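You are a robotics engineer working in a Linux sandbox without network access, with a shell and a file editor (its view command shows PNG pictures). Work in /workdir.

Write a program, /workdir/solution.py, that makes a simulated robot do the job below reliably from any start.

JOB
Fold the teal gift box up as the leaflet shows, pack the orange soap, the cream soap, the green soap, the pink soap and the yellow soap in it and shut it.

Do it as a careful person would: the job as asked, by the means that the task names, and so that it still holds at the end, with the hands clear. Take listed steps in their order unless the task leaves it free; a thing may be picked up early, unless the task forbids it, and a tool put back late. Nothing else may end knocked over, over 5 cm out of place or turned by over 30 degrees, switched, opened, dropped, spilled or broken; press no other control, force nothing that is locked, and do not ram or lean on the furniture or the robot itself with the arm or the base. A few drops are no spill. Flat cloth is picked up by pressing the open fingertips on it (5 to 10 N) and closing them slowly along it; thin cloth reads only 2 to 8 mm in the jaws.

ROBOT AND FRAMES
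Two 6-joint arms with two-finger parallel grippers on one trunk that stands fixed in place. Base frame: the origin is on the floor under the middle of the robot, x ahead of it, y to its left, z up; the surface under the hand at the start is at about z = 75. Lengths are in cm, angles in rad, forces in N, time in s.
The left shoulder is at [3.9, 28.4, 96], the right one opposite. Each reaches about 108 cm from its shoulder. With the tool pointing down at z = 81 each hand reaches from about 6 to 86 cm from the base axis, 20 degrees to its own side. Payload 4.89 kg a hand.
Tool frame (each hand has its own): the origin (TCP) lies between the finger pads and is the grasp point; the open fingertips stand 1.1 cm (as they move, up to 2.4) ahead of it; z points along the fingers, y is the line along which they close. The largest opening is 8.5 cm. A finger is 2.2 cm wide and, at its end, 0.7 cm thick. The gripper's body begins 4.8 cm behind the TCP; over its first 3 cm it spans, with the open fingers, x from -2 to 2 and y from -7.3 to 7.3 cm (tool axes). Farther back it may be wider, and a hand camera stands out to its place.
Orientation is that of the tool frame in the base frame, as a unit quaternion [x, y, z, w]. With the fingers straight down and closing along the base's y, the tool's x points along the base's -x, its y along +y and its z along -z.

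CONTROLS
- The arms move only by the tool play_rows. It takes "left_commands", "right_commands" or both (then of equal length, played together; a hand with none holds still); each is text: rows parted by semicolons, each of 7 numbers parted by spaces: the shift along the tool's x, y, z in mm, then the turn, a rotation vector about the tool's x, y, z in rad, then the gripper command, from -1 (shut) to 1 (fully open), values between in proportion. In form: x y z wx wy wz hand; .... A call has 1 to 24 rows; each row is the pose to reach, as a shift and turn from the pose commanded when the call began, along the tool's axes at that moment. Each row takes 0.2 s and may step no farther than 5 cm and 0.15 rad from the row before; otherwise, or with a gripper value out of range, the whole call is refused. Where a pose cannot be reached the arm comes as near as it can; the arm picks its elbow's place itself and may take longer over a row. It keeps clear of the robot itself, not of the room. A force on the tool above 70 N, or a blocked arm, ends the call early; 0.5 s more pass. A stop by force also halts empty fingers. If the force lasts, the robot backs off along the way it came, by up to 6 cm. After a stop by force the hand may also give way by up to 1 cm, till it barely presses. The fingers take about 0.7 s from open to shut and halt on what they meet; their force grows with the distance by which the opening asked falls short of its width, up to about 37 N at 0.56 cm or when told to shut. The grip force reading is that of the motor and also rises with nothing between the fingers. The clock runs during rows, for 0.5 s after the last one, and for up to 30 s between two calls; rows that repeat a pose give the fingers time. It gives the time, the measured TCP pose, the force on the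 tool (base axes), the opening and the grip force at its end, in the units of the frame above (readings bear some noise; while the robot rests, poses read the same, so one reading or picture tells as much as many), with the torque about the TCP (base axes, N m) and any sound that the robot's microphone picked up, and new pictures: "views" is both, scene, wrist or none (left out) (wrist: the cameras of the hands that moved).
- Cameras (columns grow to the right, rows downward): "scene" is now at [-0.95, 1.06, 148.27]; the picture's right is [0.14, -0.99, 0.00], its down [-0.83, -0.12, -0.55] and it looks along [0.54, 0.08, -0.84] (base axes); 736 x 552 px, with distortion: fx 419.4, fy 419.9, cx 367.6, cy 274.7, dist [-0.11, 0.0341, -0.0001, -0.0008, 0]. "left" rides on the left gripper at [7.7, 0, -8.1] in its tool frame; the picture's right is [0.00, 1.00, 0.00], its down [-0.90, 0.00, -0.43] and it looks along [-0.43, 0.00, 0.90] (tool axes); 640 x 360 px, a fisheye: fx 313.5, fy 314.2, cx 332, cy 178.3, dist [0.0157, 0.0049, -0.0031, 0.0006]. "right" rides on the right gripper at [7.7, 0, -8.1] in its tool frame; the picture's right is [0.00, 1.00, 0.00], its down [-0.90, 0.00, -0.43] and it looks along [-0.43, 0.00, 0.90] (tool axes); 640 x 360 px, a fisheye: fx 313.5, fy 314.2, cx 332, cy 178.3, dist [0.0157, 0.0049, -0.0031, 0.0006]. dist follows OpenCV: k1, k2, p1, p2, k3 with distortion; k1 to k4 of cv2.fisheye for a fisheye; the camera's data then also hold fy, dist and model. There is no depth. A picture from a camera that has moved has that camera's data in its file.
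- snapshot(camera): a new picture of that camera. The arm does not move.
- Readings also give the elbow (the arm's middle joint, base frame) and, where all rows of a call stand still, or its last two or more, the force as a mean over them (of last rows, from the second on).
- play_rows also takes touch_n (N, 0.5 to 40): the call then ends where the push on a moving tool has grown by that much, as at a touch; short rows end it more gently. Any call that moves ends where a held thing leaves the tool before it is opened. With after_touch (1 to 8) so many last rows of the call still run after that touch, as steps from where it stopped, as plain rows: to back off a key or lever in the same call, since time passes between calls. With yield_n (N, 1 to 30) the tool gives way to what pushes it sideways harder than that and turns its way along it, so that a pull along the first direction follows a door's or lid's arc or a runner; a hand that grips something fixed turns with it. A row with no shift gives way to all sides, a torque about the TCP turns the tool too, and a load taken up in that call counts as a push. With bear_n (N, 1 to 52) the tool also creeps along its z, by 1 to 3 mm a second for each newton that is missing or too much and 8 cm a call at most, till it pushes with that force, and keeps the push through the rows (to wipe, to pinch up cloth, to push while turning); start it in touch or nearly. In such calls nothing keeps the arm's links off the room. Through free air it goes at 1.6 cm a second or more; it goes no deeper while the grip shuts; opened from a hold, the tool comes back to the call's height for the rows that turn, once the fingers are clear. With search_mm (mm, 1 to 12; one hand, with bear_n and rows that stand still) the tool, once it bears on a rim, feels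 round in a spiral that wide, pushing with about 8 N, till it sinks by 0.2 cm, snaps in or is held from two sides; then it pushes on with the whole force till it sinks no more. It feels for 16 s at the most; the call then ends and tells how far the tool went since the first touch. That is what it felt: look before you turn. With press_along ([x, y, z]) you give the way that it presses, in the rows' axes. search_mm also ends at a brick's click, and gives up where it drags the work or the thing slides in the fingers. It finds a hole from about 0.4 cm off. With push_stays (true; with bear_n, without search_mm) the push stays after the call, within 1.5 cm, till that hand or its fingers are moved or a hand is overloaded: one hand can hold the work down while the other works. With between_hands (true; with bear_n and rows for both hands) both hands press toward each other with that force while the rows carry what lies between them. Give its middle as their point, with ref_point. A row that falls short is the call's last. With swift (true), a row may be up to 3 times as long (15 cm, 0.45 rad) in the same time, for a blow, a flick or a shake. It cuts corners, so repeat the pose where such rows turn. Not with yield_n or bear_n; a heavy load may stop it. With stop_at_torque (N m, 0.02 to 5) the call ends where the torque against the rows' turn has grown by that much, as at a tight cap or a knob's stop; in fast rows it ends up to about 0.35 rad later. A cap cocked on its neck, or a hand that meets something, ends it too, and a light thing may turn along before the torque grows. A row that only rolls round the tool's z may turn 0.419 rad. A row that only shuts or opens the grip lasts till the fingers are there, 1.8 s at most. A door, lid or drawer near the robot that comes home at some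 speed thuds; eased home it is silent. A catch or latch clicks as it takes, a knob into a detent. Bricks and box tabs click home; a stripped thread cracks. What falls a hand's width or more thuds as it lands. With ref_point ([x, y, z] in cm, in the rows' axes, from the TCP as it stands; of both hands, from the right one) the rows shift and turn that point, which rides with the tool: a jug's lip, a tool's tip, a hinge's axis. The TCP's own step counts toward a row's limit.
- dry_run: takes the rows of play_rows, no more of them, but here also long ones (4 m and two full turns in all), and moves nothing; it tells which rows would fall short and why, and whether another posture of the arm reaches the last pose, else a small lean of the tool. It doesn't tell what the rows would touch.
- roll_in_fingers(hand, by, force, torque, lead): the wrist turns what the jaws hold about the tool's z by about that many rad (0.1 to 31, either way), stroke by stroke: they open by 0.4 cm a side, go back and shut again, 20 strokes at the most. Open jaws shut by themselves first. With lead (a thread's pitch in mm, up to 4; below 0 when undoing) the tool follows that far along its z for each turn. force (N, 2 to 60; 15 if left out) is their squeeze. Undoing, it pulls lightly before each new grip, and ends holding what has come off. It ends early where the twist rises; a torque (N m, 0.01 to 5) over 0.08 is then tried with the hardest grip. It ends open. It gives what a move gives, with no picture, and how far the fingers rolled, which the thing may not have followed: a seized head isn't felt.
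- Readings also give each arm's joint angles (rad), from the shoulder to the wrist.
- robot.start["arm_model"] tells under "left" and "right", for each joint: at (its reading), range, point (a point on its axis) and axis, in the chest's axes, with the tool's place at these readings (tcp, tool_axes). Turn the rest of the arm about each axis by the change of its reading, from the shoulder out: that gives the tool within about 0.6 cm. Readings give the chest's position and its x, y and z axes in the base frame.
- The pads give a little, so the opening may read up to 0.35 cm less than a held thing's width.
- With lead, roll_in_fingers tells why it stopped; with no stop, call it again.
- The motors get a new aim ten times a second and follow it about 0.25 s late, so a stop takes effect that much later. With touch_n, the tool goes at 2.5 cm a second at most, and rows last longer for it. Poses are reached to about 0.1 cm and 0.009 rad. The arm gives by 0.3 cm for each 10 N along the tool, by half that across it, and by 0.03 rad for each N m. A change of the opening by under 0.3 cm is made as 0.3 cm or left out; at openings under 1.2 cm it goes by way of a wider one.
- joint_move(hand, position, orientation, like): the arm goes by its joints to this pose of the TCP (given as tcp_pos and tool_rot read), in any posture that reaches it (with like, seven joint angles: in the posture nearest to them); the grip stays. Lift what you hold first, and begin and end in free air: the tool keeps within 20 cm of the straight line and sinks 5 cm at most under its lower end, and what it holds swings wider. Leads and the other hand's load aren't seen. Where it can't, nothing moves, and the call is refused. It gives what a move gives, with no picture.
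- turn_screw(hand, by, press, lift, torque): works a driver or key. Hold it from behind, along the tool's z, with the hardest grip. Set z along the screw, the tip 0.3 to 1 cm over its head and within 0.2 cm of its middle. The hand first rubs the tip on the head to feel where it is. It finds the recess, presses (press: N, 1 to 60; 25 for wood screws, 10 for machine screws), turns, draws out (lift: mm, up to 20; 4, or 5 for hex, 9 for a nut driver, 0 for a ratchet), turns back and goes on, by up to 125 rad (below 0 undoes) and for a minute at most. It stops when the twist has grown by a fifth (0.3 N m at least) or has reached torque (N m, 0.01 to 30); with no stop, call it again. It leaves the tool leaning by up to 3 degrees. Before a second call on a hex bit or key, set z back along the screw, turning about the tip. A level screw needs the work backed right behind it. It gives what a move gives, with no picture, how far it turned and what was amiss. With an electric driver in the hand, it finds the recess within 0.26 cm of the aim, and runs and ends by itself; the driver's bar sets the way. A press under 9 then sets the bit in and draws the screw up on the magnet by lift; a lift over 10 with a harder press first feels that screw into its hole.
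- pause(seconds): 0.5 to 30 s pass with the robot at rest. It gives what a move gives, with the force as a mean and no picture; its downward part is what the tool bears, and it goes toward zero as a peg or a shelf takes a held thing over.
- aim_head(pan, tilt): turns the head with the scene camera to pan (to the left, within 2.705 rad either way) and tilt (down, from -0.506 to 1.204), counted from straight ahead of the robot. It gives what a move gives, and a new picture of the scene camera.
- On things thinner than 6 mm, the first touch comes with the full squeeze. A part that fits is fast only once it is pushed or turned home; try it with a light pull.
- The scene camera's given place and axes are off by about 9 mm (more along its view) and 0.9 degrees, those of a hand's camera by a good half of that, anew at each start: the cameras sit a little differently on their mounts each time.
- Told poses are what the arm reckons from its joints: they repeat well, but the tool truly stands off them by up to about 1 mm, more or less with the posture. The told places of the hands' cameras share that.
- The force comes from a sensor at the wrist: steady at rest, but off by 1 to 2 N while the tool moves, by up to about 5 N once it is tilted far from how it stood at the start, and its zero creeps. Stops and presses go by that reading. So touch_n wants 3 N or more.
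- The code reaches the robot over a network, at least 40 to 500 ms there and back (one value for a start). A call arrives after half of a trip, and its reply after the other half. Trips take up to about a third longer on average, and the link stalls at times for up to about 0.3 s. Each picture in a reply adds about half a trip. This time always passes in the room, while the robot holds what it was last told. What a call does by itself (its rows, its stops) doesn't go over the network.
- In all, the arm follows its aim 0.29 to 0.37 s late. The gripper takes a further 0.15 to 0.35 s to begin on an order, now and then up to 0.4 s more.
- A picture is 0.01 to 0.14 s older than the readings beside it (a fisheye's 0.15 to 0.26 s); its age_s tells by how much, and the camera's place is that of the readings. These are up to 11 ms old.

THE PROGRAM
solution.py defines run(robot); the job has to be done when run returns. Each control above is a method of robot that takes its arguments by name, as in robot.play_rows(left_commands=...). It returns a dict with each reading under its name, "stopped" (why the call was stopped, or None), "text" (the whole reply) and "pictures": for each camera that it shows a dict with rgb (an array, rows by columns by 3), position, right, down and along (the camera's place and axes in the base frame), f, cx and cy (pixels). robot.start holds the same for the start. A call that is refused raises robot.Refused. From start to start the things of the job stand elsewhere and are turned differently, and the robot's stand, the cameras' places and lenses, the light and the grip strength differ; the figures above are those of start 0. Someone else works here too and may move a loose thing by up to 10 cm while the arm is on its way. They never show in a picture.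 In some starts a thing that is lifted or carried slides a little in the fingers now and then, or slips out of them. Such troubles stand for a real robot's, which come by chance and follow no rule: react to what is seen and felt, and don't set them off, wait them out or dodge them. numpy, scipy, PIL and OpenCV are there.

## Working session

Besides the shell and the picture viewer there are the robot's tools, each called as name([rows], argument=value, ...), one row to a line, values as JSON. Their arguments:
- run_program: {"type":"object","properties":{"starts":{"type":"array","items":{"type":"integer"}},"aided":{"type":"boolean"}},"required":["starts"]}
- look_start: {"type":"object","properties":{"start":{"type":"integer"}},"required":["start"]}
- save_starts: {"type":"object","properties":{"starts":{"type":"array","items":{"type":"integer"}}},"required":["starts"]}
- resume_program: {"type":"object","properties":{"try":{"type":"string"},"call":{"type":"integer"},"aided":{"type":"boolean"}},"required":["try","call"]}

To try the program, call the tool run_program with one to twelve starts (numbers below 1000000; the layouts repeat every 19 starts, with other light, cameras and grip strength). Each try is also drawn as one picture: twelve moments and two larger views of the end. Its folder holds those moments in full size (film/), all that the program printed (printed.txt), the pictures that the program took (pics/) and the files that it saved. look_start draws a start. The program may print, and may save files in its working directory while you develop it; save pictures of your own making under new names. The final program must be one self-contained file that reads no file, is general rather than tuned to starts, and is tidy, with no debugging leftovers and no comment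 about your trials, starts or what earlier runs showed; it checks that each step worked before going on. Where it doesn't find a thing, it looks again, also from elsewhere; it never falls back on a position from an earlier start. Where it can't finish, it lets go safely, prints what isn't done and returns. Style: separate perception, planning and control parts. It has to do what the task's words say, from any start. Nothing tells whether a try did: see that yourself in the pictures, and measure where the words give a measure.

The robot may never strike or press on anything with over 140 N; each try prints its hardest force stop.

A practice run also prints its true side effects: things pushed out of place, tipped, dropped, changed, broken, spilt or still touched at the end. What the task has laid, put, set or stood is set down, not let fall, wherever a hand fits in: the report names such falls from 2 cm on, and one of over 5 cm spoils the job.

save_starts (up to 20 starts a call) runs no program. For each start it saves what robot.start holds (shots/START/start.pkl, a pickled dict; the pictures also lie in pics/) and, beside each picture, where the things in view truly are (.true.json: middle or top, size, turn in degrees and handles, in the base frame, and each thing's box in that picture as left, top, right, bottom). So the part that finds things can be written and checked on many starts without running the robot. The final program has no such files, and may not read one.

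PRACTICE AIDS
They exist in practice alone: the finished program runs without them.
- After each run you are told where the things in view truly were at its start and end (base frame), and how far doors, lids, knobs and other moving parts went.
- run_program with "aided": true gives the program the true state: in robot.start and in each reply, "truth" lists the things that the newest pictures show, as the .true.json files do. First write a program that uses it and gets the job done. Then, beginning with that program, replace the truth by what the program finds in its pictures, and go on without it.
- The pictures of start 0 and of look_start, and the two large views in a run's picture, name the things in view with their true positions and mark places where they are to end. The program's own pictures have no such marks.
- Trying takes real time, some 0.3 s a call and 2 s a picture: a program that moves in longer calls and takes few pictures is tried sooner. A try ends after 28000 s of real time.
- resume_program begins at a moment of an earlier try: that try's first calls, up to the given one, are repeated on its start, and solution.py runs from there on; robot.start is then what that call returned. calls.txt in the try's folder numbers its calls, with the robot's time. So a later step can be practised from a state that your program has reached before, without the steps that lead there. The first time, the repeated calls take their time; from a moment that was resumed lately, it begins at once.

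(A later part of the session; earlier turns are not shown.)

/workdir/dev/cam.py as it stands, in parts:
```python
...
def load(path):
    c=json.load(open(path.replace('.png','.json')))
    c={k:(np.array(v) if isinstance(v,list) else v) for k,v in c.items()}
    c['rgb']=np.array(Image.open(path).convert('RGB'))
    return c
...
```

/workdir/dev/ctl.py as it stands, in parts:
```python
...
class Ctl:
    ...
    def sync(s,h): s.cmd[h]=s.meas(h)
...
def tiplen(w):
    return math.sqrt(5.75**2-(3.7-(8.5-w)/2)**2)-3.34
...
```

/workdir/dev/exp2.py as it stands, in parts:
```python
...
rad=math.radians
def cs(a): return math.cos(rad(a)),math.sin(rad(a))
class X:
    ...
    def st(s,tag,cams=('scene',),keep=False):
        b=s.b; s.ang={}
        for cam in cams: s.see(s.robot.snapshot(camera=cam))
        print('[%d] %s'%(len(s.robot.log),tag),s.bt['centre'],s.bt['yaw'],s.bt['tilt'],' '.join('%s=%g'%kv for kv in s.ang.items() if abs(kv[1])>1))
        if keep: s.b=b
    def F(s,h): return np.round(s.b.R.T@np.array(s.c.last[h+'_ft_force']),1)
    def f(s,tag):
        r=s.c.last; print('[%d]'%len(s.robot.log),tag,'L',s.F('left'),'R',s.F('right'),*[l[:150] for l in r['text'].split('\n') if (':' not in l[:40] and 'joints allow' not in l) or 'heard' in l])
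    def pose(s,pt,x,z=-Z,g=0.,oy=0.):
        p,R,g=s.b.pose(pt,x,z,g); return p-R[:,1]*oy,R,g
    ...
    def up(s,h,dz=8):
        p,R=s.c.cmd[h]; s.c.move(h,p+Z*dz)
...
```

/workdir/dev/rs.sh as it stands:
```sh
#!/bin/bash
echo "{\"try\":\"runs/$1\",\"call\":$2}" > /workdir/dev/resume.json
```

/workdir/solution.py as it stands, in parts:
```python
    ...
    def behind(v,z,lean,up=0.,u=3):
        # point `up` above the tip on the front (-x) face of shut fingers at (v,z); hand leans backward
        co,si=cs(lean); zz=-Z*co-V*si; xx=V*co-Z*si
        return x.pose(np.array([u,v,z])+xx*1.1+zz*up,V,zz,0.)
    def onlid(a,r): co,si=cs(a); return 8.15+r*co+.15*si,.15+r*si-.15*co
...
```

```bash
cd /workdir; cat >> solution.py <<'EOF'
    soaps={t['name']:t for t in robot.start['truth'] if t['name'].endswith('soap')}
    go(c,'left',x.pose((-22,-4,16),-V))
    def down(p,yaw,g):
        R=rot(Z,rad(yaw))@np.diag([-1.,1,-1]); return np.array(p,float)+Z*tiplen(g),R,g
    for n,(u,v,long) in zip(('orange','cream','green','pink','yellow'),((-6.2,3.2,0),(0,3.2,0),(6.2,3.2,0),(-3.9,-2.8,1),(3.9,-2.8,1))):
        t=soaps[n+' soap']; px,py,_=t['centre']; yaw=t['yaw']+90*long; yaw=(yaw+90)%180-90; w=6. if long else 4.2
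        go(c,h,down((px,py,88),yaw,w+1.6),down((px,py,79),yaw,w+1.6)); go(c,h,down((px,py,76.2),yaw,w+1.6),step=1.5)
        p,R,_=down((px,py,76.2),yaw,w); go(c,h,(p,R,w-.4)); 
        go(c,h,(p+Z*8,R,w-.4)); r=robot.pause(seconds=.5); print(n,r['right_opening'],r['right_grip_force'],r['right_ft_force'])
        q=x.pose((u,v,.8),-V,g=w); go(c,h,(q[0]+Z*8,q[1],w-.4),(q[0]+Z*1,q[1],w-.4)); go(c,h,(q[0],q[1],w-.4),step=.5); x.f('set')
        go(c,h,(q[0],q[1],w+.7)); go(c,h,(q[0]+Z*9,q[1],w+.7))
    x.st('packed',['right','scene'])
EOF
dev/rs.sh 039_start4 265
```

```text
(no output)
```

resume_program(try="runs/039_start4", call=265, aided=true)

```text
start 4: the program ran to its end; ended at 651 s after 48 calls; force stops 2, the hardest at 73 N; side effects: none; picture: runs/040_start4/film.png
truly, at the start (base frame, cm): teal gift box middle [47.3, 5.0, 75.1], turned -92.0 degrees; orange soap middle [43.2, -36.1, 76.8], turned 4.0 degrees; teal gift box inside top [47.4, 4.9, 75.3], turned -92.0 degrees; cream soap middle [53.1, -32.0, 76.8], turned -3.0 degrees; green soap middle [43.1, -28.1, 76.8], turned -1.0 degrees; pink soap middle [53.0, -24.0, 76.8], turned 6.0 degrees; yellow soap middle [43.0, -20.1, 76.8], turned 2.0 degrees; clothes peg jaw middle [63.3, -57.9, 86.0], turned to -0.0 degrees (shut 0.0, open 18.0); clothes peg middle [59.9, -57.9, 86.0], turned -92.0 degrees; clothes peg jaw middle [58.9, -57.9, 86.0], turned to -0.0 degrees (shut 0.0, open 18.0); clothes peg middle [64.4, -57.9, 86.0], turned -91.0 degrees; clothes peg jaw middle [67.2, -57.8, 86.0], turned to -0.0 degrees (shut 0.0, open 18.0); clothes peg middle [56.1, -57.9, 86.0], turned -89.0 degrees; clothes peg middle [68.2, -57.7, 86.0], turned -89.0 degrees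; clothes peg jaw middle [55.0, -57.9, 86.0], turned to -0.0 degrees (shut 0.0, open 18.0); clothes peg middle [59.3, -66.5, 86.0], turned -93.0 degrees
truly, at the end (base frame, cm): teal gift box middle [46.0, 1.9, 75.1], turned -107.0 degrees; orange soap middle [48.4, 8.2, 76.4], turned -30.0 degrees; teal gift box inside top [46.2, 1.8, 75.3], turned -107.0 degrees; cream soap middle [48.1, 1.3, 76.4], turned -17.0 degrees; green soap middle [42.2, -28.9, 77.8], turned 0.0 degrees; pink soap middle [41.7, 7.3, 77.4], turned 79.0 degrees; yellow soap middle [51.7, -21.4, 76.8], turned 1.0 degrees; teal gift box wall top middle [38.5, 4.2, 80.0], turned to 85.0 degrees (shut 90.0, open 0.0); teal gift box inner wall middle [38.9, 4.1, 77.7], turned to 94.1 degrees (shut 90.0, open 0.0); teal gift box front wall middle [38.2, 4.3, 77.6], turned to 89.4 degrees (shut 90.0, open 0.0); teal gift box right side middle [42.9, -8.3, 77.6], turned to 89.5 degrees (shut 90.0, open 0.0); teal gift box right back ear middle [51.1, -8.0, 77.6], turned to 91.6 degrees (shut 90.0, open 0.0); teal gift box back wall middle [55.5, -1.1, 76.8], turned to 43.5 degrees (shut 90.0, open 0.0); teal gift box left side middle [49.2, 12.1, 77.6], turned to 89.9 degrees (shut 90.0, open 0.0); teal gift box left back ear middle [55.8, 7.2, 77.6], turned to 91.9 degrees (shut 90.0, open 0.0); teal gift box right lid wing middle [58.4, -12.6, 85.3], turned to 90.9 degrees (shut 90.0, open 0.0)
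truly, parts that move: clothes peg jaw turns from 0 (shut) to 18 (open) degrees: -0 at the start, -0 to -0 on the way, -0 at the end; clothes peg jaw turns from 0 (shut) to 18 (open) degrees: -0 at the start, -0 to -0 on the way, -0 at the end; clothes peg jaw turns from 0 (shut) to 18 (open) degrees: -0 at the start, -0 to -0 on the way, -0 at the end; clothes peg jaw turns from 0 (shut) to 18 (open) degrees: -0 at the start, -0 to -0 on the way, -0 at the end; teal gift box left side turns from 90 (shut) to 0 (open) degrees: 89.9 at the start, 89.9 to 89.9 on the way, 89.9 at the end; teal gift box inner wall turns from 90 (shut) to 0 (open) degrees: 94.1 at the start, 94.1 to 94.1 on the way, 94.1 at the end; teal gift box left back ear turns from 90 (shut) to 0 (open) degrees: 92 at the start, 91.9 to 94.8 on the way, 91.9 at the end; teal gift box wall top turns from 90 (shut) to 0 (open) degrees: 85 at the start, 85 to 85 on the way, 85 at the end
==== resumed after call 265
[265] free [46.0, 1.9, 75.1] -107.0 0 WT=85 LS=89.9 IW=94.1 LF=89.6 FW=89.4 LB=92 FLAP=91.9 BW=43.5 RB=91.6
STOPPED stopped in row 23 (right hand): the force on the tool passed its limit at 73 N (the readings are fro
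orange 4.56 26.2 [-0.7, 0.5, -0.4]
[273] set L [-0.2  0.3  0.2] R [-0.1 -0.6 -0.2]
cream 4.2 16.4 [-0.6, 0.4, -0.5]
[282] set L [-0.3  0.4  0.5] R [-0.7 -0.2 -0.3]
STOPPED stopped in row 11 (right hand): the force on the tool passed its limit at 70 N (the readings are fro
green 3.84 0.1 [-0.7, 0.9, 0.0]
[291] set L [-0.2  0.   0.5] R [-0.3 -0.7  0.5]
pink 6.0 17.1 [-0.4, 0.5, -1.0]
[300] set L [-0.5  0.5  0.4] R [ 9.8 -4.6 34.4]
yellow 5.6 0.1 [-0.5, 1.0, 0.2]
[309] set L [-0.2  0.4  1. ] R [-0.8 -0.6  0. ]
[313] packed [46.0, 1.9, 75.1] -107.0 0 WT=85 IW=94.1 FW=89.4 RS=89.5 RB=91.6 BW=43.5 LS=89.9 LB=91.9 RW=90.9
```

View /workdir/runs/040_start4/film.png

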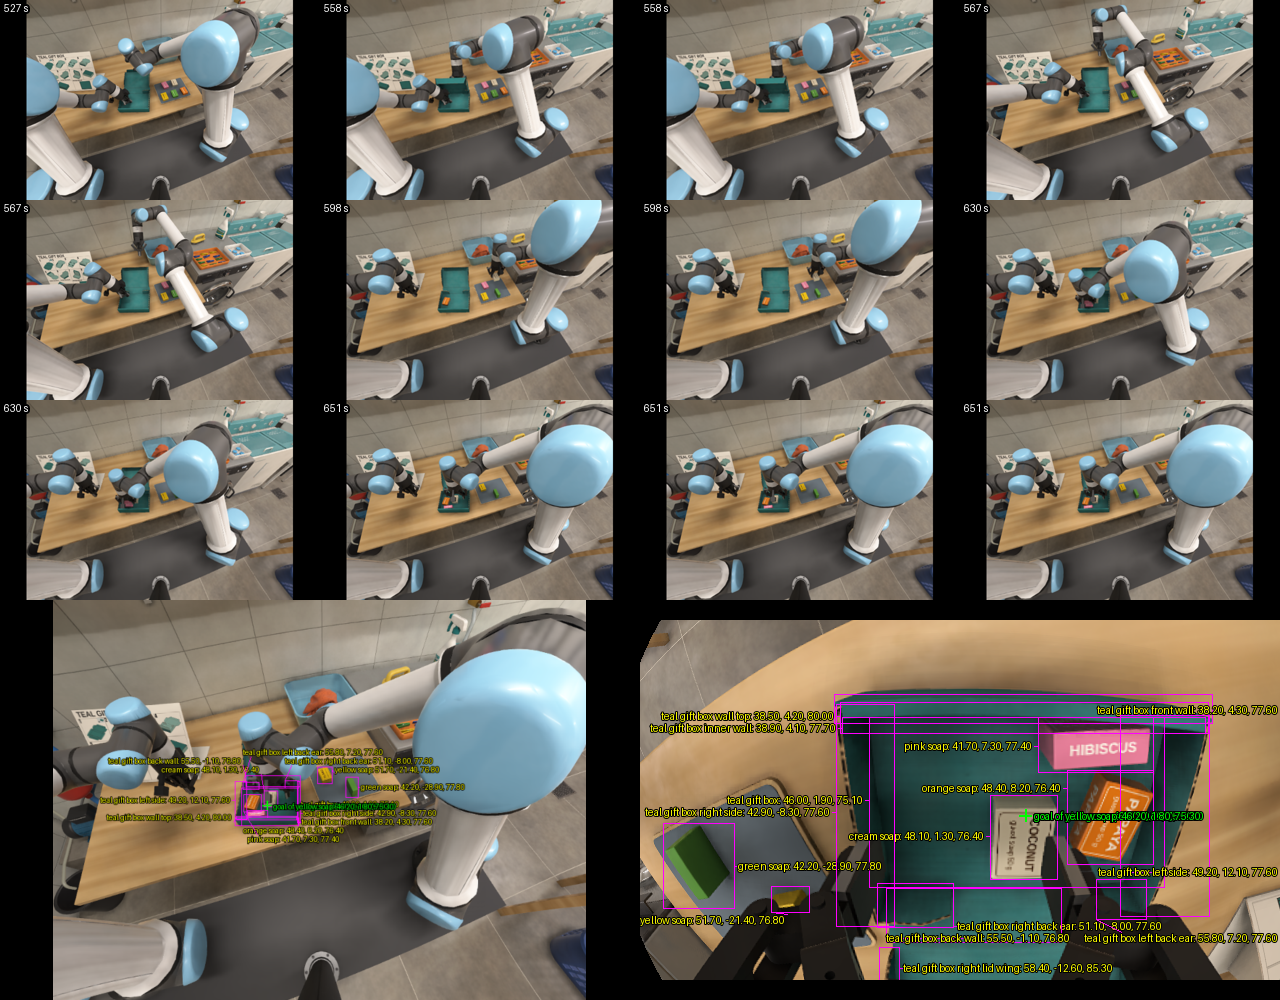

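```bash
cd /workdir; python3 - <<'EOF'
import pickle
d=pickle.load(open('runs/040_start4/log.pkl','rb'))
for i,(n,k,r) in enumerate(d['log']):
    if i>=265 and i<305 and n=='play_rows':
        print(i+1,r['time'],r['right_tcp_pos'],r['right_opening'],r['right_ft_force'],r['right_moment'],r.get('heard'),(r['stopped'] or '')[:400])
print(d['log'][266][2]['text'])
EOF
```

```text
266 570.3 [78.9, -11.38, 92.42] 0.0 [-0.2, 0.6, -0.9] [-0.06, 0.07, 0.02] None 
267 575.6 [43.65, -36.3, 77.54] 6.48 [-3.1, -0.2, 4.7] [-0.26, 0.06, -0.07] None stopped in row 23 (right hand): the force on the tool passed its limit at 73 N (the readings are from after the stop); the commanded pose is now the measured one
268 578.0 [43.17, -35.98, 78.06] 5.76 [-0.5, 0.6, -0.2] [-0.1, -0.05, -0.01] None 
269 579.6 [43.16, -36.0, 78.41] 4.56 [-0.3, 0.6, -0.2] [-0.1, -0.04, -0.01] None 
270 580.8 [43.15, -36.07, 86.37] 4.56 [-0.2, 0.2, -0.5] [-0.05, -0.04, -0.01] None 
272 585.2 [50.63, 7.03, 79.15] 4.56 [-0.6, 0.8, -0.1] [-0.13, -0.07, 0.01] None 
273 586.4 [50.64, 7.0, 78.15] 4.56 [-0.5, 0.3, -0.2] [-0.05, -0.06, 0.0] None 
274 588.0 [50.63, 6.99, 78.14] 4.96 [-0.7, 0.3, 0.1] [-0.05, -0.08, 0.01] None 
275 589.3 [50.62, 6.96, 87.19] 4.96 [-0.8, 0.5, -0.3] [-0.06, -0.09, -0.01] None 
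276 592.7 [53.01, -31.88, 80.97] 5.84 [-0.1, 0.8, 0.7] [-0.1, -0.01, 0.01] None 
277 593.8 [53.03, -31.9, 78.19] 5.84 [0.1, 0.6, 0.1] [-0.1, 0.03, 0.01] None 
278 595.4 [53.03, -31.9, 78.48] 4.2 [-0.9, 0.3, 0.4] [-0.07, -0.11, -0.02] None 
279 596.6 [53.0, -31.92, 86.47] 4.2 [-0.4, 0.4, -0.5] [-0.06, -0.05, -0.02] None 
281 600.7 [48.82, 1.1, 79.14] 4.2 [-0.4, 0.7, -0.5] [-0.11, -0.05, 0.01] None 
282 601.8 [48.81, 1.05, 78.14] 4.2 [0.0, 0.7, -0.3] [-0.12, 0.01, 0.0] None 
283 603.2 [48.8, 1.05, 78.14] 4.92 [-0.1, 0.7, 0.2] [-0.11, 0.0, 0.01] None 
284 604.5 [48.8, 1.05, 87.18] 4.92 [-0.3, 0.7, 0.1] [-0.09, -0.03, -0.01] None 
285 607.7 [43.0, -28.14, 81.51] 5.84 [-0.5, 0.6, 0.3] [-0.1, -0.05, 0.0] None stopped in row 11 (right hand): the force on the tool passed its limit at 70 N (the readings are from after the stop); the commanded pose is now the measured one
286 609.0 [43.08, -28.09, 78.2] 5.84 [-0.8, 0.7, 0.3] [-0.11, -0.09, 0.02] None 
287 610.6 [43.08, -28.08, 78.48] 3.84 [-0.4, 0.6, 0.0] [-0.09, -0.04, -0.01] None 
288 611.9 [43.1, -28.07, 86.42] 3.84 [-0.5, 0.6, -0.2] [-0.09, -0.05, -0.02] None 
290 615.5 [47.22, -4.92, 79.07] 3.84 [-0.3, 0.6, 0.3] [-0.08, -0.02, 0.0] None 
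291 616.6 [47.33, -4.92, 78.11] 3.84 [-0.6, 0.5, 0.5] [-0.08, -0.07, 0.0] None 
292 618.0 [47.32, -4.92, 78.1] 4.92 [-0.9, 0.2, 0.7] [-0.03, -0.11, 0.0] None 
293 619.3 [47.2, -4.99, 87.1] 4.92 [-0.2, 0.3, -0.4] [-0.05, -0.02, -0.01] None 
294 622.5 [53.02, -23.99, 80.53] 7.64 [-0.7, 0.6, 0.3] [-0.09, -0.08, 0.0] None 
295 623.6 [53.0, -23.99, 77.68] 7.64 [-0.7, 0.2, 0.7] [-0.05, -0.09, 0.0] None 
296 625.2 [52.99, -24.0, 78.13] 6.0 [-0.4, 0.5, 0.1] [-0.09, -0.06, -0.01] None 
297 626.4 [52.93, -23.99, 86.18] 6.0 [-0.4, 0.5, -0.9] [-0.07, -0.03, -0.02] None 
299 630.5 [44.49, 6.55, 79.39] 6.0 [-3.0, -1.4, 14.7] [-0.03, -0.08, 0.0] None 
300 631.6 [44.55, 6.57, 79.18] 6.04 [-7.3, -8.0, 34.4] [0.49, -0.33, 0.01] None 
301 633.9 [44.52, 6.63, 79.23] 6.72 [-0.7, 0.6, -0.1] [-0.09, -0.09, 0.0] None 
302 635.3 [44.5, 6.46, 86.78] 6.72 [-0.8, 0.5, -0.5] [-0.08, -0.11, -0.01] None 
303 638.5 [42.99, -20.12, 80.46] 7.64 [-0.6, 0.3, 0.4] [-0.07, -0.09, 0.01] None 
304 639.6 [43.04, -20.03, 77.68] 7.6 [-0.2, 0.7, 0.3] [-0.11, -0.03, 0.01] None 
305 641.2 [43.04, -20.07, 78.11] 5.6 [-0.7, 0.7, -0.1] [-0.12, -0.1, -0.01] None 
time: 575.6
left_tcp_pos: [48.74, 24.1, 93.32]
left_tool_rot: [0.149, 0.989, 0.0, 0.001]
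left_ft_force: [0.9, 0.5, 0.4]
left_moment: [-0.07, 0.09, -0.02]
left_opening: 0.0
left_grip_force: 30.1
left_joint angles: [0.105, 0.028, 0.0, 2.107, 2.136, 1.571, -0.195]
left_elbow: [7.11, 41.2, 138.5]
right_tcp_pos: [43.65, -36.3, 77.54]
right_tool_rot: [-0.031, 0.999, 0.016, 0.006]
right_ft_force: [-3.1, -0.2, 4.7]
right_moment: [-0.26, 0.06, -0.07]
right_opening: 6.48
right_grip_force: 1.6
right_joint angles: [-0.234, 0.218, 0.0, 2.503, 2.724, 1.536, -0.295]
right_elbow: [15.09, -43.41, 137.5]
right joints allow a turn about the tool's z of: [3.316, -2.618]
chest position: [0.02, 0.03, 95.99]
chest axes: [[1.0, 0.0001, -0.0003], [-0.0001, 1.0, -0.0004], [0.0003, 0.0004, 1.0]]
head pan, tilt: [-0.321, 1.002]
stops so far: 1, the hardest at 73 N
stopped in row 23 (right hand): the force on the tool passed its limit at 73 N (the readings are from after the stop); the commanded pose is now the measured one
```

```bash
cd /workdir; python3 - <<'EOF'
import pickle
d=pickle.load(open('runs/040_start4/log.pkl','rb'))
for i in (264,265,266,267,283,284,285,302):
    n,k,r=d['log'][i]
    print(i+1,n,r.get('right_tcp_pos'),r.get('right_tool_rot'),r.get('right_joint angles'))
    if i in(266,284): print(k)
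print(d['log'][284][2]['text'])
EOF
```

```text
265 snapshot None None None
266 play_rows [78.9, -11.38, 92.42] [0.956, -0.142, -0.254, -0.04] [0.159, 1.288, 0.0, 0.021, 0.834, 1.347, -2.742]
267 play_rows [43.65, -36.3, 77.54] [-0.031, 0.999, 0.016, 0.006] [-0.234, 0.218, 0.0, 2.503, 2.724, 1.536, -0.295]
{'right_commands': '-8.01 17.06 13.06 0.03603 0.00668 0.13448 0.3647; -16.02 34.12 26.12 0.07207 0.01336 0.26896 0.3647; -24.03 51.18 39.17 0.10810 0.02004 0.40344 0.3647; -32.04 68.24 52.23 0.14414 0.02671 0.53792 0.3647; -40.05 85.30 65.29 0.18017 0.03339 0.67240 0.3647; -48.06 102.36 78.35 0.21620 0.04007 0.80688 0.3647; -56.07 119.42 91.41 0.25224 0.04675 0.94137 0.3647; -64.08 136.48 104.46 0.28827 0.05343 1.07585 0.3647; -72.09 153.54 117.52 0.32431 0.06011 1.21033 0.3647; -80.10 170.61 130.58 0.36034 0.06679 1.34481 0.3647; -88.12 187.67 143.64 0.39637 0.07346 1.47929 0.3647; -96.13 204.73 156.69 0.43241 0.08014 1.61377 0.3647; -104.14 221.79 169.75 0.46844 0.08682 1.74825 0.3647; -112.15 238.85 182.81 0.50448 0.09350 1.88273 0.3647; -120.16 255.91 195.87 0.54051 0.10018 2.01721 0.3647; -128.17 272.97 208.93 0.57654 0.10686 2.15169 0.3647; -136.18 290.03 221.98 0.61258 0.11353 2.28617 0.3647; -144.19 307.09 235.04 0.64861 0.12021 2.42065 0.3647; -152.20 324.15 248.10 0.68465 0.12689 2.55513 0.3647; -160.21 341.21 261.16 0.72068 0.13357 2.68962 0.3647; -145.21 341.21 287.14 0.72068 0.13357 2.68962 0.3647; -130.21 341.21 313.12 0.72068 0.13357 2.68962 0.3647; -115.21 341.21 339.10 0.72068 0.13357 2.68962 0.3647'}
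268 play_rows [43.17, -35.98, 78.06] [-0.036, 0.999, 0.003, 0.003] [-0.208, 0.197, 0.0, 2.503, 2.704, 1.564, -0.279]
284 play_rows [48.8, 1.05, 87.18] [0.145, 0.989, 0.005, 0.003] [0.565, 0.424, 0.0, 1.787, 2.222, 1.569, 0.857]
285 play_rows [43.0, -28.14, 81.51] [0.005, 1.0, -0.001, -0.003] [0.012, 0.124, 0.0, 2.421, 2.539, 1.571, 0.023]
{'right_commands': '-3.50 -36.92 -3.64 0.00000 0.00000 -0.03491 0.3647; -6.99 -73.84 -7.28 0.00000 0.00000 -0.06981 0.3647; -10.49 -110.76 -10.92 0.00000 0.00000 -0.10472 0.3647; -13.99 -147.69 -14.55 0.00000 0.00000 -0.13963 0.3647; -17.49 -184.61 -18.19 0.00000 0.00000 -0.17453 0.3647; -20.98 -221.53 -21.83 0.00000 0.00000 -0.20944 0.3647; -24.48 -258.45 -25.47 0.00000 0.00000 -0.24435 0.3647; -27.98 -295.37 -29.11 0.00000 0.00000 -0.27925 0.3647; -27.98 -295.37 0.89 0.00000 0.00000 -0.27925 0.3647; -27.98 -295.37 30.89 0.00000 0.00000 -0.27925 0.3647; -27.98 -295.37 60.89 0.00000 0.00000 -0.27925 0.3647'}
286 play_rows [43.08, -28.09, 78.2] [0.01, 1.0, -0.002, 0.003] [0.016, 0.229, 0.0, 2.449, 2.683, 1.574, 0.037]
303 play_rows [42.99, -20.12, 80.46] [0.695, 0.719, 0.002, 0.001] [0.218, 0.222, 0.0, 2.342, 2.569, 1.571, 1.752]
time: 607.7
left_tcp_pos: [48.69, 24.07, 93.35]
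left_tool_rot: [0.149, 0.989, 0.0, 0.001]
left_ft_force: [0.4, 0.4, 0.7]
left_moment: [-0.05, 0.06, -0.03]
left_opening: 0.0
left_grip_force: 30.5
left_joint angles: [0.105, 0.028, 0.0, 2.107, 2.136, 1.571, -0.195]
left_elbow: [7.11, 41.2, 138.5]
right_tcp_pos: [43.0, -28.14, 81.51]
right_tool_rot: [0.005, 1.0, -0.001, -0.003]
right_ft_force: [-0.5, 0.6, 0.3]
right_moment: [-0.1, -0.05, 0.0]
right_opening: 5.84
right_grip_force: 0.0
right_joint angles: [0.012, 0.124, 0.0, 2.421, 2.539, 1.571, 0.023]
right_elbow: [11.31, -41.2, 138.19]
right joints allow a turn about the tool's z of: [2.967, -2.967]
chest position: [-0.03, 0.01, 95.99]
chest axes: [[1.0, 0.0, 0.0002], [0.0, 1.0, -0.0001], [-0.0002, 0.0001, 1.0]]
head pan, tilt: [-0.321, 1.002]
stops so far: 2, the hardest at 73 N
stopped in row 11 (right hand): the force on the tool passed its limit at 70 N (the readings are from after the stop); the commanded pose is now the measured one
```

```bash
cd /workdir; python3 - <<'EOF'
import pickle
d=pickle.load(open('runs/040_start4/log.pkl','rb'))
for i in (259,261):
    n,k,r=d['log'][i]
    print(i+1,n,k if i==261 else '',r['text'][-900:], r['stopped'])
print(d['log'][261][2].keys())
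EOF
```

```text
260 snapshot  taken None
262 play_rows {'right_commands': '-18.00 0.00 -31.18 0.00000 0.00000 0.00000 -1.0000; -36.00 0.00 -62.35 0.00000 0.00000 0.00000 -1.0000; -54.00 0.00 -93.53 0.00000 0.00000 0.00000 -1.0000; -72.00 0.00 -124.71 0.00000 0.00000 0.00000 -1.0000; -90.00 0.00 -155.88 0.00000 0.00000 0.00000 -1.0000'} t_tool_rot: [0.696, 0.691, -0.134, 0.14]
left_ft_force: [0.1, -0.5, 35.4]
left_moment: [0.14, -0.04, -0.03]
left_opening: 0.0
left_grip_force: 27.8
left_joint angles: [0.307, 0.476, 0.0, 2.19, 2.798, 1.201, -1.244]
left_elbow: [24.38, 35.4, 133.81]
right_tcp_pos: [78.89, -11.41, 92.45]
right_tool_rot: [0.956, -0.142, -0.253, -0.04]
right_ft_force: [-0.3, 0.4, -0.7]
right_moment: [-0.06, 0.05, 0.0]
right_opening: 0.0
right_grip_force: 30.6
right_joint angles: [0.159, 1.285, 0.0, 0.028, 0.84, 1.347, -2.742]
right_elbow: [46.2, -34.9, 108.0]
right hand out of reach, approached as far as the arm can: row 2 (row 2: joint 3 at its end (1 is at the shoulder); short by 1.3 cm and 0.0 rad)
right joints allow a turn about the tool's z of: [5.76, -0.175]
chest position: [-0.06, -0.0, 95.99]
chest axes: [[1.0, 0.0, 0.0005], [0.0, 1.0, 0.0001], [-0.0005, -0.0001, 1.0]]
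head pan, tilt: [-0.321, 1.002] None
dict_keys(['stopped', 'text', 'time', 'left_tcp_pos', 'left_tool_rot', 'left_ft_force', 'left_moment', 'left_opening', 'left_grip_force', 'left_joint angles', 'left_elbow', 'right_tcp_pos', 'right_tool_rot', 'right_ft_force', 'right_moment', 'right_opening', 'right_grip_force', 'right_joint angles', 'right_elbow', 'right hand out of reach, approached as far as the arm can', "right joints allow a turn about the tool's z of", 'chest position', 'chest axes', 'head pan, tilt', 'truth', 'pictures'])
```

```bash
cd /workdir; python3 - <<'EOF'
s=open('solution.py').read()
s=s.replace("    go(c,'left',x.pose((-22,-4,16),-V))\n","    c.sync(h); go(c,'left',x.pose((-22,-4,16),-V)); go(c,h,x.pose((22,22,18),V),x.pose((24,5,18),U))\n")
s=s.replace("        go(c,h,down((px,py,88),yaw,w+1.6),down((px,py,79),yaw,w+1.6));","""        go(c,h,down((px,py,88),yaw,w+1.6)); t2=[t for t in robot.snapshot(camera=h)['truth'] if t['name']==n+' soap'][0]
        if t2['centre']!=t['centre']: print('moved',t,t2); px,py,_=t2['centre']; yaw=(t2['yaw']+90*long+90)%180-90
        go(c,h,down((px,py,88),yaw,w+1.6),down((px,py,79),yaw,w+1.6));""")
s+="""    go(c,h,x.pose((20,5,16),U),x.pose((20,22,16),V))
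    # stop finger at the front wall
    def stop(v,z): return x.pose((0,v,z),-U,-Z*cs(10)[0]+V*cs(10)[1])
    go(c,'left',x.pose((-10,-12,16),-U),stop(-11,10),stop(-10,3),stop(-9.1,3),step=3); x.f('stop')
    go(c,h,behind(26,17,20,u=14),behind(26,12,20,u=14),behind(26,12,20,u=0))
    go(c,h,*[behind(*onlid(a,np.interp(a,[45,85],[20.2,16])),20,np.interp(a,[45,70],[2.5,0]),u=0) for a in np.linspace(40,85,10)],step=2); x.f('85'); x.st('',['left','right'],True)
    def shut(a,r=12.5):
        co,si=cs(a); return behind(8.15+r*co+.15*si,5+r*si-.15*co,np.interp(a,[90,130,180],[15,0,0]),u=0)
    for a in (95,110,125,140,150,158,164,170,175,179):
        go(c,h,shut(a),shut(a),step=1.5); x.f('%d'%a); x.st('',['left','right'],True)
    robot.pause(seconds=14)
    x.up(h,2); x.st('up',['left','right'],True); x.up(h,8); x.st('up',['left','right','scene'],True)
"""
open('solution.py','w').write(s)
EOF
dev/rs.sh 039_start4 265
```

```text
(no output)
```

resume_program(try="runs/039_start4", call=265, aided=true)

```text
start 4: the program ran to its end; ended at 713 s after 103 calls; force stops 4, the hardest at 101 N; side effects: none; picture: runs/041_start4/film.png
truly, at the start (base frame, cm): teal gift box middle [47.3, 5.0, 75.1], turned -92.0 degrees; orange soap middle [43.2, -36.1, 76.8], turned 4.0 degrees; teal gift box inside top [47.4, 4.9, 75.3], turned -92.0 degrees; cream soap middle [53.1, -32.0, 76.8], turned -3.0 degrees; green soap middle [43.1, -28.1, 76.8], turned -1.0 degrees; pink soap middle [53.0, -24.0, 76.8], turned 6.0 degrees; yellow soap middle [43.0, -20.1, 76.8], turned 2.0 degrees; clothes peg jaw middle [63.3, -57.9, 86.0], turned to -0.0 degrees (shut 0.0, open 18.0); clothes peg middle [59.9, -57.9, 86.0], turned -92.0 degrees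; clothes peg jaw middle [58.9, -57.9, 86.0], turned to -0.0 degrees (shut 0.0, open 18.0); clothes peg middle [64.4, -57.9, 86.0], turned -91.0 degrees; clothes peg jaw middle [67.2, -57.8, 86.0], turned to -0.0 degrees (shut 0.0, open 18.0); clothes peg middle [56.1, -57.9, 86.0], turned -89.0 degrees; clothes peg middle [68.2, -57.7, 86.0], turned -89.0 degrees; clothes peg jaw middle [55.0, -57.9, 86.0], turned to -0.0 degrees (shut 0.0, open 18.0); clothes peg middle [59.3, -66.5, 86.0], turned -93.0 degrees
truly, at the end (base frame, cm): teal gift box middle [45.8, 2.3, 75.1], turned -107.0 degrees; orange soap middle [50.9, 7.2, 76.4], turned -17.0 degrees; teal gift box inside top [46.0, 2.2, 75.3], turned -107.0 degrees; cream soap middle [46.0, -37.3, 76.8], turned 0.0 degrees; green soap middle [47.1, -4.6, 76.4], turned -17.0 degrees; pink soap middle [44.3, 6.8, 76.4], turned 73.0 degrees; yellow soap middle [41.9, -0.7, 76.4], turned 73.0 degrees; teal gift box front wall middle [38.0, 4.7, 77.6], turned to 89.4 degrees (shut 90.0, open 0.0); teal gift box inner wall middle [38.7, 4.5, 77.7], turned to 94.0 degrees (shut 90.0, open 0.0); teal gift box wall top middle [38.3, 4.6, 80.0], turned to 85.1 degrees (shut 90.0, open 0.0); teal gift box lid flap middle [58.8, -1.7, 93.7], turned to 93.6 degrees (shut 90.0, open 0.0); teal gift box right side middle [42.6, -7.9, 77.6], turned to 89.5 degrees (shut 90.0, open 0.0); teal gift box left side middle [49.0, 12.5, 77.6], turned to 89.8 degrees (shut 90.0, open 0.0); teal gift box lid middle [58.7, -1.7, 85.9], turned to 30.5 degrees (shut 90.0, open 0.0); teal gift box left lid wing middle [60.1, 8.3, 86.7], turned to 96.0 degrees (shut 90.0, open 0.0); teal gift box right lid wing middle [54.1, -10.9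, 86.7], turned to 90.9 degrees (shut 90.0, open 0.0)
truly, parts that move: clothes peg jaw turns from 0 (shut) to 18 (open) degrees: -0 at the start, -0 to -0 on the way, -0 at the end; clothes peg jaw turns from 0 (shut) to 18 (open) degrees: -0 at the start, -0 to -0 on the way, -0 at the end; clothes peg jaw turns from 0 (shut) to 18 (open) degrees: -0 at the start, -0 to -0 on the way, -0 at the end; clothes peg jaw turns from 0 (shut) to 18 (open) degrees: -0 at the start, -0 to -0 on the way, -0 at the end; teal gift box wall top turns from 90 (shut) to 0 (open) degrees: 85 at the start, 85 to 85.1 on the way, 85.1 at the end; teal gift box left side turns from 90 (shut) to 0 (open) degrees: 89.9 at the start, 89.8 to 89.9 on the way, 89.8 at the end; teal gift box inner wall turns from 90 (shut) to 0 (open) degrees: 94.1 at the start, 94 to 94.1 on the way, 94 at the end; teal gift box left front ear turns from 90 (shut) to 0 (open) degrees: 89.6 at the start, 89.6 to 89.6 on the way, 89.6 at the end
, 1.9, 75.1] -107.0 0 WT=85 IW=94.1 FW=89.4 RS=89.5 RB=91.6 LF=89.6 BW=43.5 LS=89.9 LB=92
[326] stop L [0.3 0.2 0.8] R [-0.3 -0.6  0.2]
[328] 85 L [0.3 0.1 0.8] R [-0.4 -0.1 -0.8]
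[330]  [46.3, 1.8, 75.1] -107.0 0 WT=85.1 FW=89.4 IW=94.1 LID=4.6 LF=89.6 LW=96.1 RW=90.9 RS=89.5 LS=89.9 FLAP=91.9
[331] 95 L [0.4 0.4 0.8] R [-0.5 -0.1 -0.3]
[333]  [46.3, 1.8, 75.1] -107.0 0 WT=85.1 FW=89.4 IW=94.1 FLAP=91.9 LID=5.9 LF=89.6 LW=96.1 RW=90.9 RS=89.5
[334] 110 L [-0.1 -1.3  0.6] R [-0.7  0.9  0. ]
[336]  [46.3, 1.8, 75.2] -107.0 0 WT=85.1 FW=89.4 IW=94.1 FLAP=91.9 LID=20.1 LF=89.6 LW=96 RW=90.9 RS=89.5
[337] 125 L [ 0.5 -0.5  1.1] R [0.7 0.9 0.5]
[339]  [46.3, 1.8, 75.1] -107.0 0 WT=85.1 FW=89.4 IW=94.1 FLAP=91.9 LID=35.2 LF=89.6 LW=96 RW=90.9 RS=89.5
[340] 140 L [ -0.2  -9.7 -11.1] R [-0.2 12.7 16.5]
[342]  [46.0, 2.0, 75.1] -107.0 0 WT=85.1 FW=89.4 IW=94.1 FLAP=96.3 LID=44.6 LF=89.6 LW=96 RW=90.9 RS=89.5
[343] 150 L [ -1.7 -18.5 -31.2] R [ 3.8 22.5 40.9]
[345]  [45.9, 2.1, 75.1] -107.0 0 FW=89.4 WT=85.1 IW=94.1 FLAP=101.1 LID=48.3 LF=89.6 LW=96 RW=90.9 RS=89.5
[346] 158 L [ -2.9 -21.  -50.1] R [ 6.5 25.6 62.9]
[348]  [45.8, 2.2, 75.1] -107.0 0 FW=89.4 IW=94.1 WT=85.1 FLAP=106.9 LID=51.5 LF=89.6 LW=96 RW=90.9 RS=89.5
STOPPED stopped in row 2 (right hand): the force on the tool passed its limit at 81 N (the readings are from
[349] 164 L [-0.8 -1.3 -1.8] R [-1.5 -0.   4.8]
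[351]  [45.8, 2.2, 75.1] -107.0 0 FW=89.4 IW=94 WT=85.1 FLAP=105.6 LID=51.8 LF=89.6 LW=96 RW=90.9 RS=89.5
STOPPED stopped in row 5 (right hand): the force on the tool passed its limit at 101 N (the readings are fro
[352] 170 L [ 0.6 -1.8  1.4] R [-0.2  0.   5.3]
[354]  [45.8, 2.3, 75.1] -107.0 0 FW=89.4 IW=94 WT=85.1 FLAP=98 LID=58.4 LW=96 RW=90.9 BW=88.1 RS=89.5
STOPPED stopped in row 5 (right hand): the force on the tool passed its limit at 95 N (the readings are from
[355] 175 L [ 0.6 -1.2  1.8] R [-0.4 -0.2  4.8]
[357]  [45.8, 2.3, 75.1] -107.0 0 FW=89.4 IW=94 WT=85.1 FLAP=95.7 LID=60.1 LW=96 RW=90.9 BW=86.6 RS=89.5
STOPPED stopped in row 4 (right hand): the force on the tool passed its limit at 86 N (the readings are from
[358] 179 L [-0.7 -0.9  0.5] R [-0.1 -0.3  4.7]
[360]  [45.8, 2.3, 75.1] -107.0 0 FW=89.4 IW=94 WT=85.1 FLAP=94.5 LID=61.2 LW=96 RW=90.9 BW=85.6 RS=89.5
[364] up [45.8, 2.3, 75.1] -107.0 0 FW=89.4 IW=94 WT=85.1 LID=52.2 LW=96 RW=90.9 RS=89.5 LS=89.8 BW=87.5 FLAP=93.6
[368] up [45.8, 2.3, 75.1] -107.0 0 FW=89.4 IW=94 WT=85.1 FLAP=93.6 RS=89.5 LS=89.8 LID=30.5 LW=96 RW=90.9
```

```bash
cd /workdir; head -30 runs/041_start4/printed.txt | cut -c1-330; ls runs/041_start4/pics | tr '\n' ' '
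```

```text
==== resumed after call 265
[265] free [46.0, 1.9, 75.1] -107.0 0 WT=85 LS=89.9 IW=94.1 LF=89.6 FW=89.4 LB=92 FLAP=91.9 BW=43.5 RB=91.6
orange 4.2 17.5 [-0.5, 0.4, -0.6]
[276] set L [-0.4  0.2  0.7] R [-0.5 -0.5  0. ]
cream 3.84 0.1 [-0.7, 0.7, 0.0]
[287] set L [-0.5  0.4  0.8] R [-0.4 -0.2  0.5]
green 4.2 17.3 [-0.5, 0.7, -0.8]
[298] set L [-0.2  0.4  0.8] R [-0.9 -0.9 -0.3]
pink 6.0 19.0 [-0.7, 0.8, -1.5]
[309] set L [-0.4  0.5  0.6] R [-0.4 -0.7  0. ]
yellow 6.0 18.1 [-0.7, 0.9, -0.5]
[320] set L [-0.5  0.6  0.3] R [-0.6 -0.6 -0.4]
[324] packed [46.0, 1.9, 75.1] -107.0 0 WT=85 IW=94.1 FW=89.4 RS=89.5 RB=91.6 LF=89.6 BW=43.5 LS=89.9 LB=92
[326] stop L [0.3 0.2 0.8] R [-0.3 -0.6  0.2]
[328] 85 L [0.3 0.1 0.8] R [-0.4 -0.1 -0.8]
[330]  [46.3, 1.8, 75.1] -107.0 0 WT=85.1 FW=89.4 IW=94.1 LID=4.6 LF=89.6 LW=96.1 RW=90.9 RS=89.5 LS=89.9 FLAP=91.9
[331] 95 L [0.4 0.4 0.8] R [-0.5 -0.1 -0.3]
[333]  [46.3, 1.8, 75.1] -107.0 0 WT=85.1 FW=89.4 IW=94.1 FLAP=91.9 LID=5.9 LF=89.6 LW=96.1 RW=90.9 RS=89.5
[334] 110 L [-0.1 -1.3  0.6] R [-0.7  0.9  0. ]
[336]  [46.3, 1.8, 75.2] -107.0 0 WT=85.1 FW=89.4 IW=94.1 FLAP=91.9 LID=20.1 LF=89.6 LW=96 RW=90.9 RS=89.5
[337] 125 L [ 0.5 -0.5  1.1] R [0.7 0.9 0.5]
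[339]  [46.3, 1.8, 75.1] -107.0 0 WT=85.1 FW=89.4 IW=94.1 FLAP=91.9 LID=35.2 LF=89.6 LW=96 RW=90.9 RS=89.5
[340] 140 L [ -0.2  -9.7 -11.1] R [-0.2 12.7 16.5]
[342]  [46.0, 2.0, 75.1] -107.0 0 WT=85.1 FW=89.4 IW=94.1 FLAP=96.3 LID=44.6 LF=89.6 LW=96 RW=90.9 RS=89.5
[343] 150 L [ -1.7 -18.5 -31.2] R [ 3.8 22.5 40.9]
[345]  [45.9, 2.1, 75.1] -107.0 0 FW=89.4 WT=85.1 IW=94.1 FLAP=101.1 LID=48.3 LF=89.6 LW=96 RW=90.9 RS=89.5
[346] 158 L [ -2.9 -21.  -50.1] R [ 6.5 25.6 62.9]
[348]  [45.8, 2.2, 75.1] -107.0 0 FW=89.4 IW=94.1 WT=85.1 FLAP=106.9 LID=51.5 LF=89.6 LW=96 RW=90.9 RS=89.5
STOPPED stopped in row 2 (right hand): the force on the tool passed its limit at 81 N (the readings are from
[349] 164 L [-0.8 -1.3 -1.8] R [-1.5 -0.   4.8]
320_scene.json 320_scene.png 324_right.json 324_right.png 335_right.json 335_right.png 347_right.json 347_right.png 358_right.json 358_right.png 370_right.json 370_right.png 380_right.json 380_right.png 381_scene.json 381_scene.png 386_left.json 386_left.png 387_right.json 387_right.png 389_left.json 389_left.png 390_right.json 390_right.png 392_left.json 392_left.png 393_right.json 393_right.png 395_left.json 395_left.png 396_right.json 396_right.png 398_left.json 398_left.png 399_right.json 399_right.png 401_left.json 401_left.png 402_right.json 402_right.png 404_left.json 404_left.png 405_right.json 405_right.png 407_left.json 407_left.png 408_right.json 408_right.png 410_left.json 410_left.png 411_right.json 411_right.png 414_left.json 414_left.png 415_right.json 415_right.png 417_left.json 417_left.png 418_right.json 418_right.png 421_left.json 421_left.png 422_right.json 422_right.png 424_left.json 424_left.png 425_right.json 425_right.png 426_scene.json 426_scene.png 
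```

View /workdir/runs/041_start4/film.png

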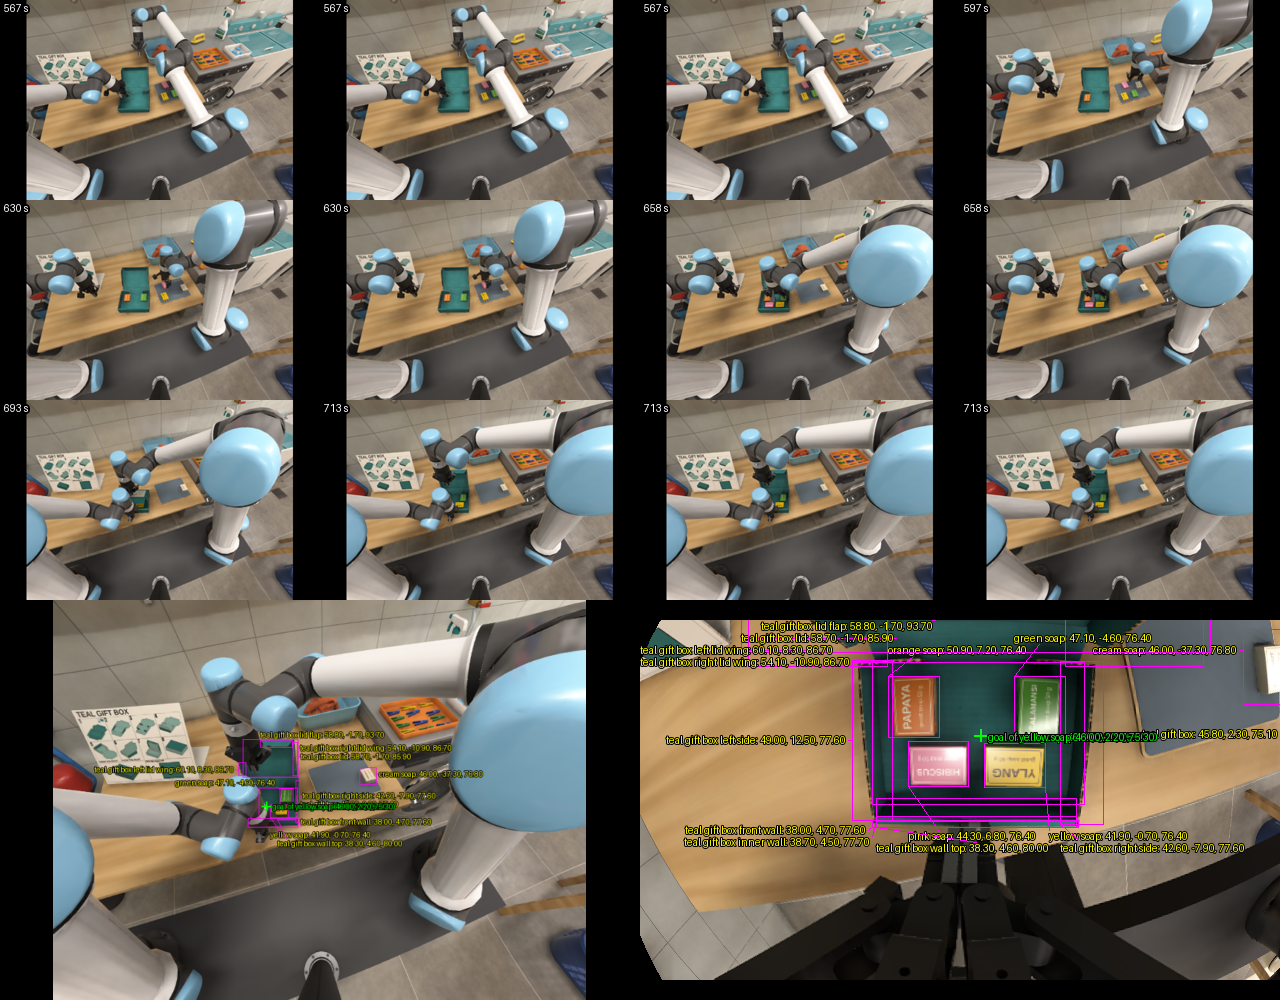

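```bash
cd /workdir; python3 - <<'EOF'
s=open('solution.py').read()
s=s[:s.index("    # stop finger at the front wall")]
s+="""    go(c,'left',x.pose((-22,0,12),U*0-V))
    go(c,h,behind(26,17,20,u=14),behind(26,12,20,u=14),behind(26,12,20,u=0))
    go(c,h,*[behind(*onlid(a,np.interp(a,[45,85],[20.2,16])),20,np.interp(a,[45,70],[2.5,0]),u=0) for a in np.linspace(40,85,10)],step=2); x.f('85'); x.st('',['left','right'])
    def shut(a,r=12.5):
        co,si=cs(a); return behind(8.15+r*co+.15*si,5+r*si-.15*co,np.interp(a,[90,130,180],[15,0,0]),u=0)
    for a in (95,110,125,140,150,156,160,164,168,172,176,179,181):
        go(c,h,shut(a),shut(a),step=1.5); x.f('%d'%a); x.st('',['right'])
        if np.linalg.norm(x.F(h))>25: break
    robot.pause(seconds=14)
    x.up(h,2); x.st('up',['left','right'],True); x.up(h,8); x.st('up',['left','right','scene'],True)
"""
open('solution.py','w').write(s)
EOF
grep -n "play_rows" runs/041_start4/calls.txt | sed -n '1p' ; sed -n 322,328p runs/041_start4/calls.txt; dev/rs.sh 041_start4 325
```

```text
1:1 1.9 s play_rows
322 657.6 s play_rows
323 657.8 s snapshot
324 658.0 s snapshot
325 663.6 s play_rows
326 669.3 s play_rows
327 672.7 s play_rows
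328 676.5 s play_rows
```

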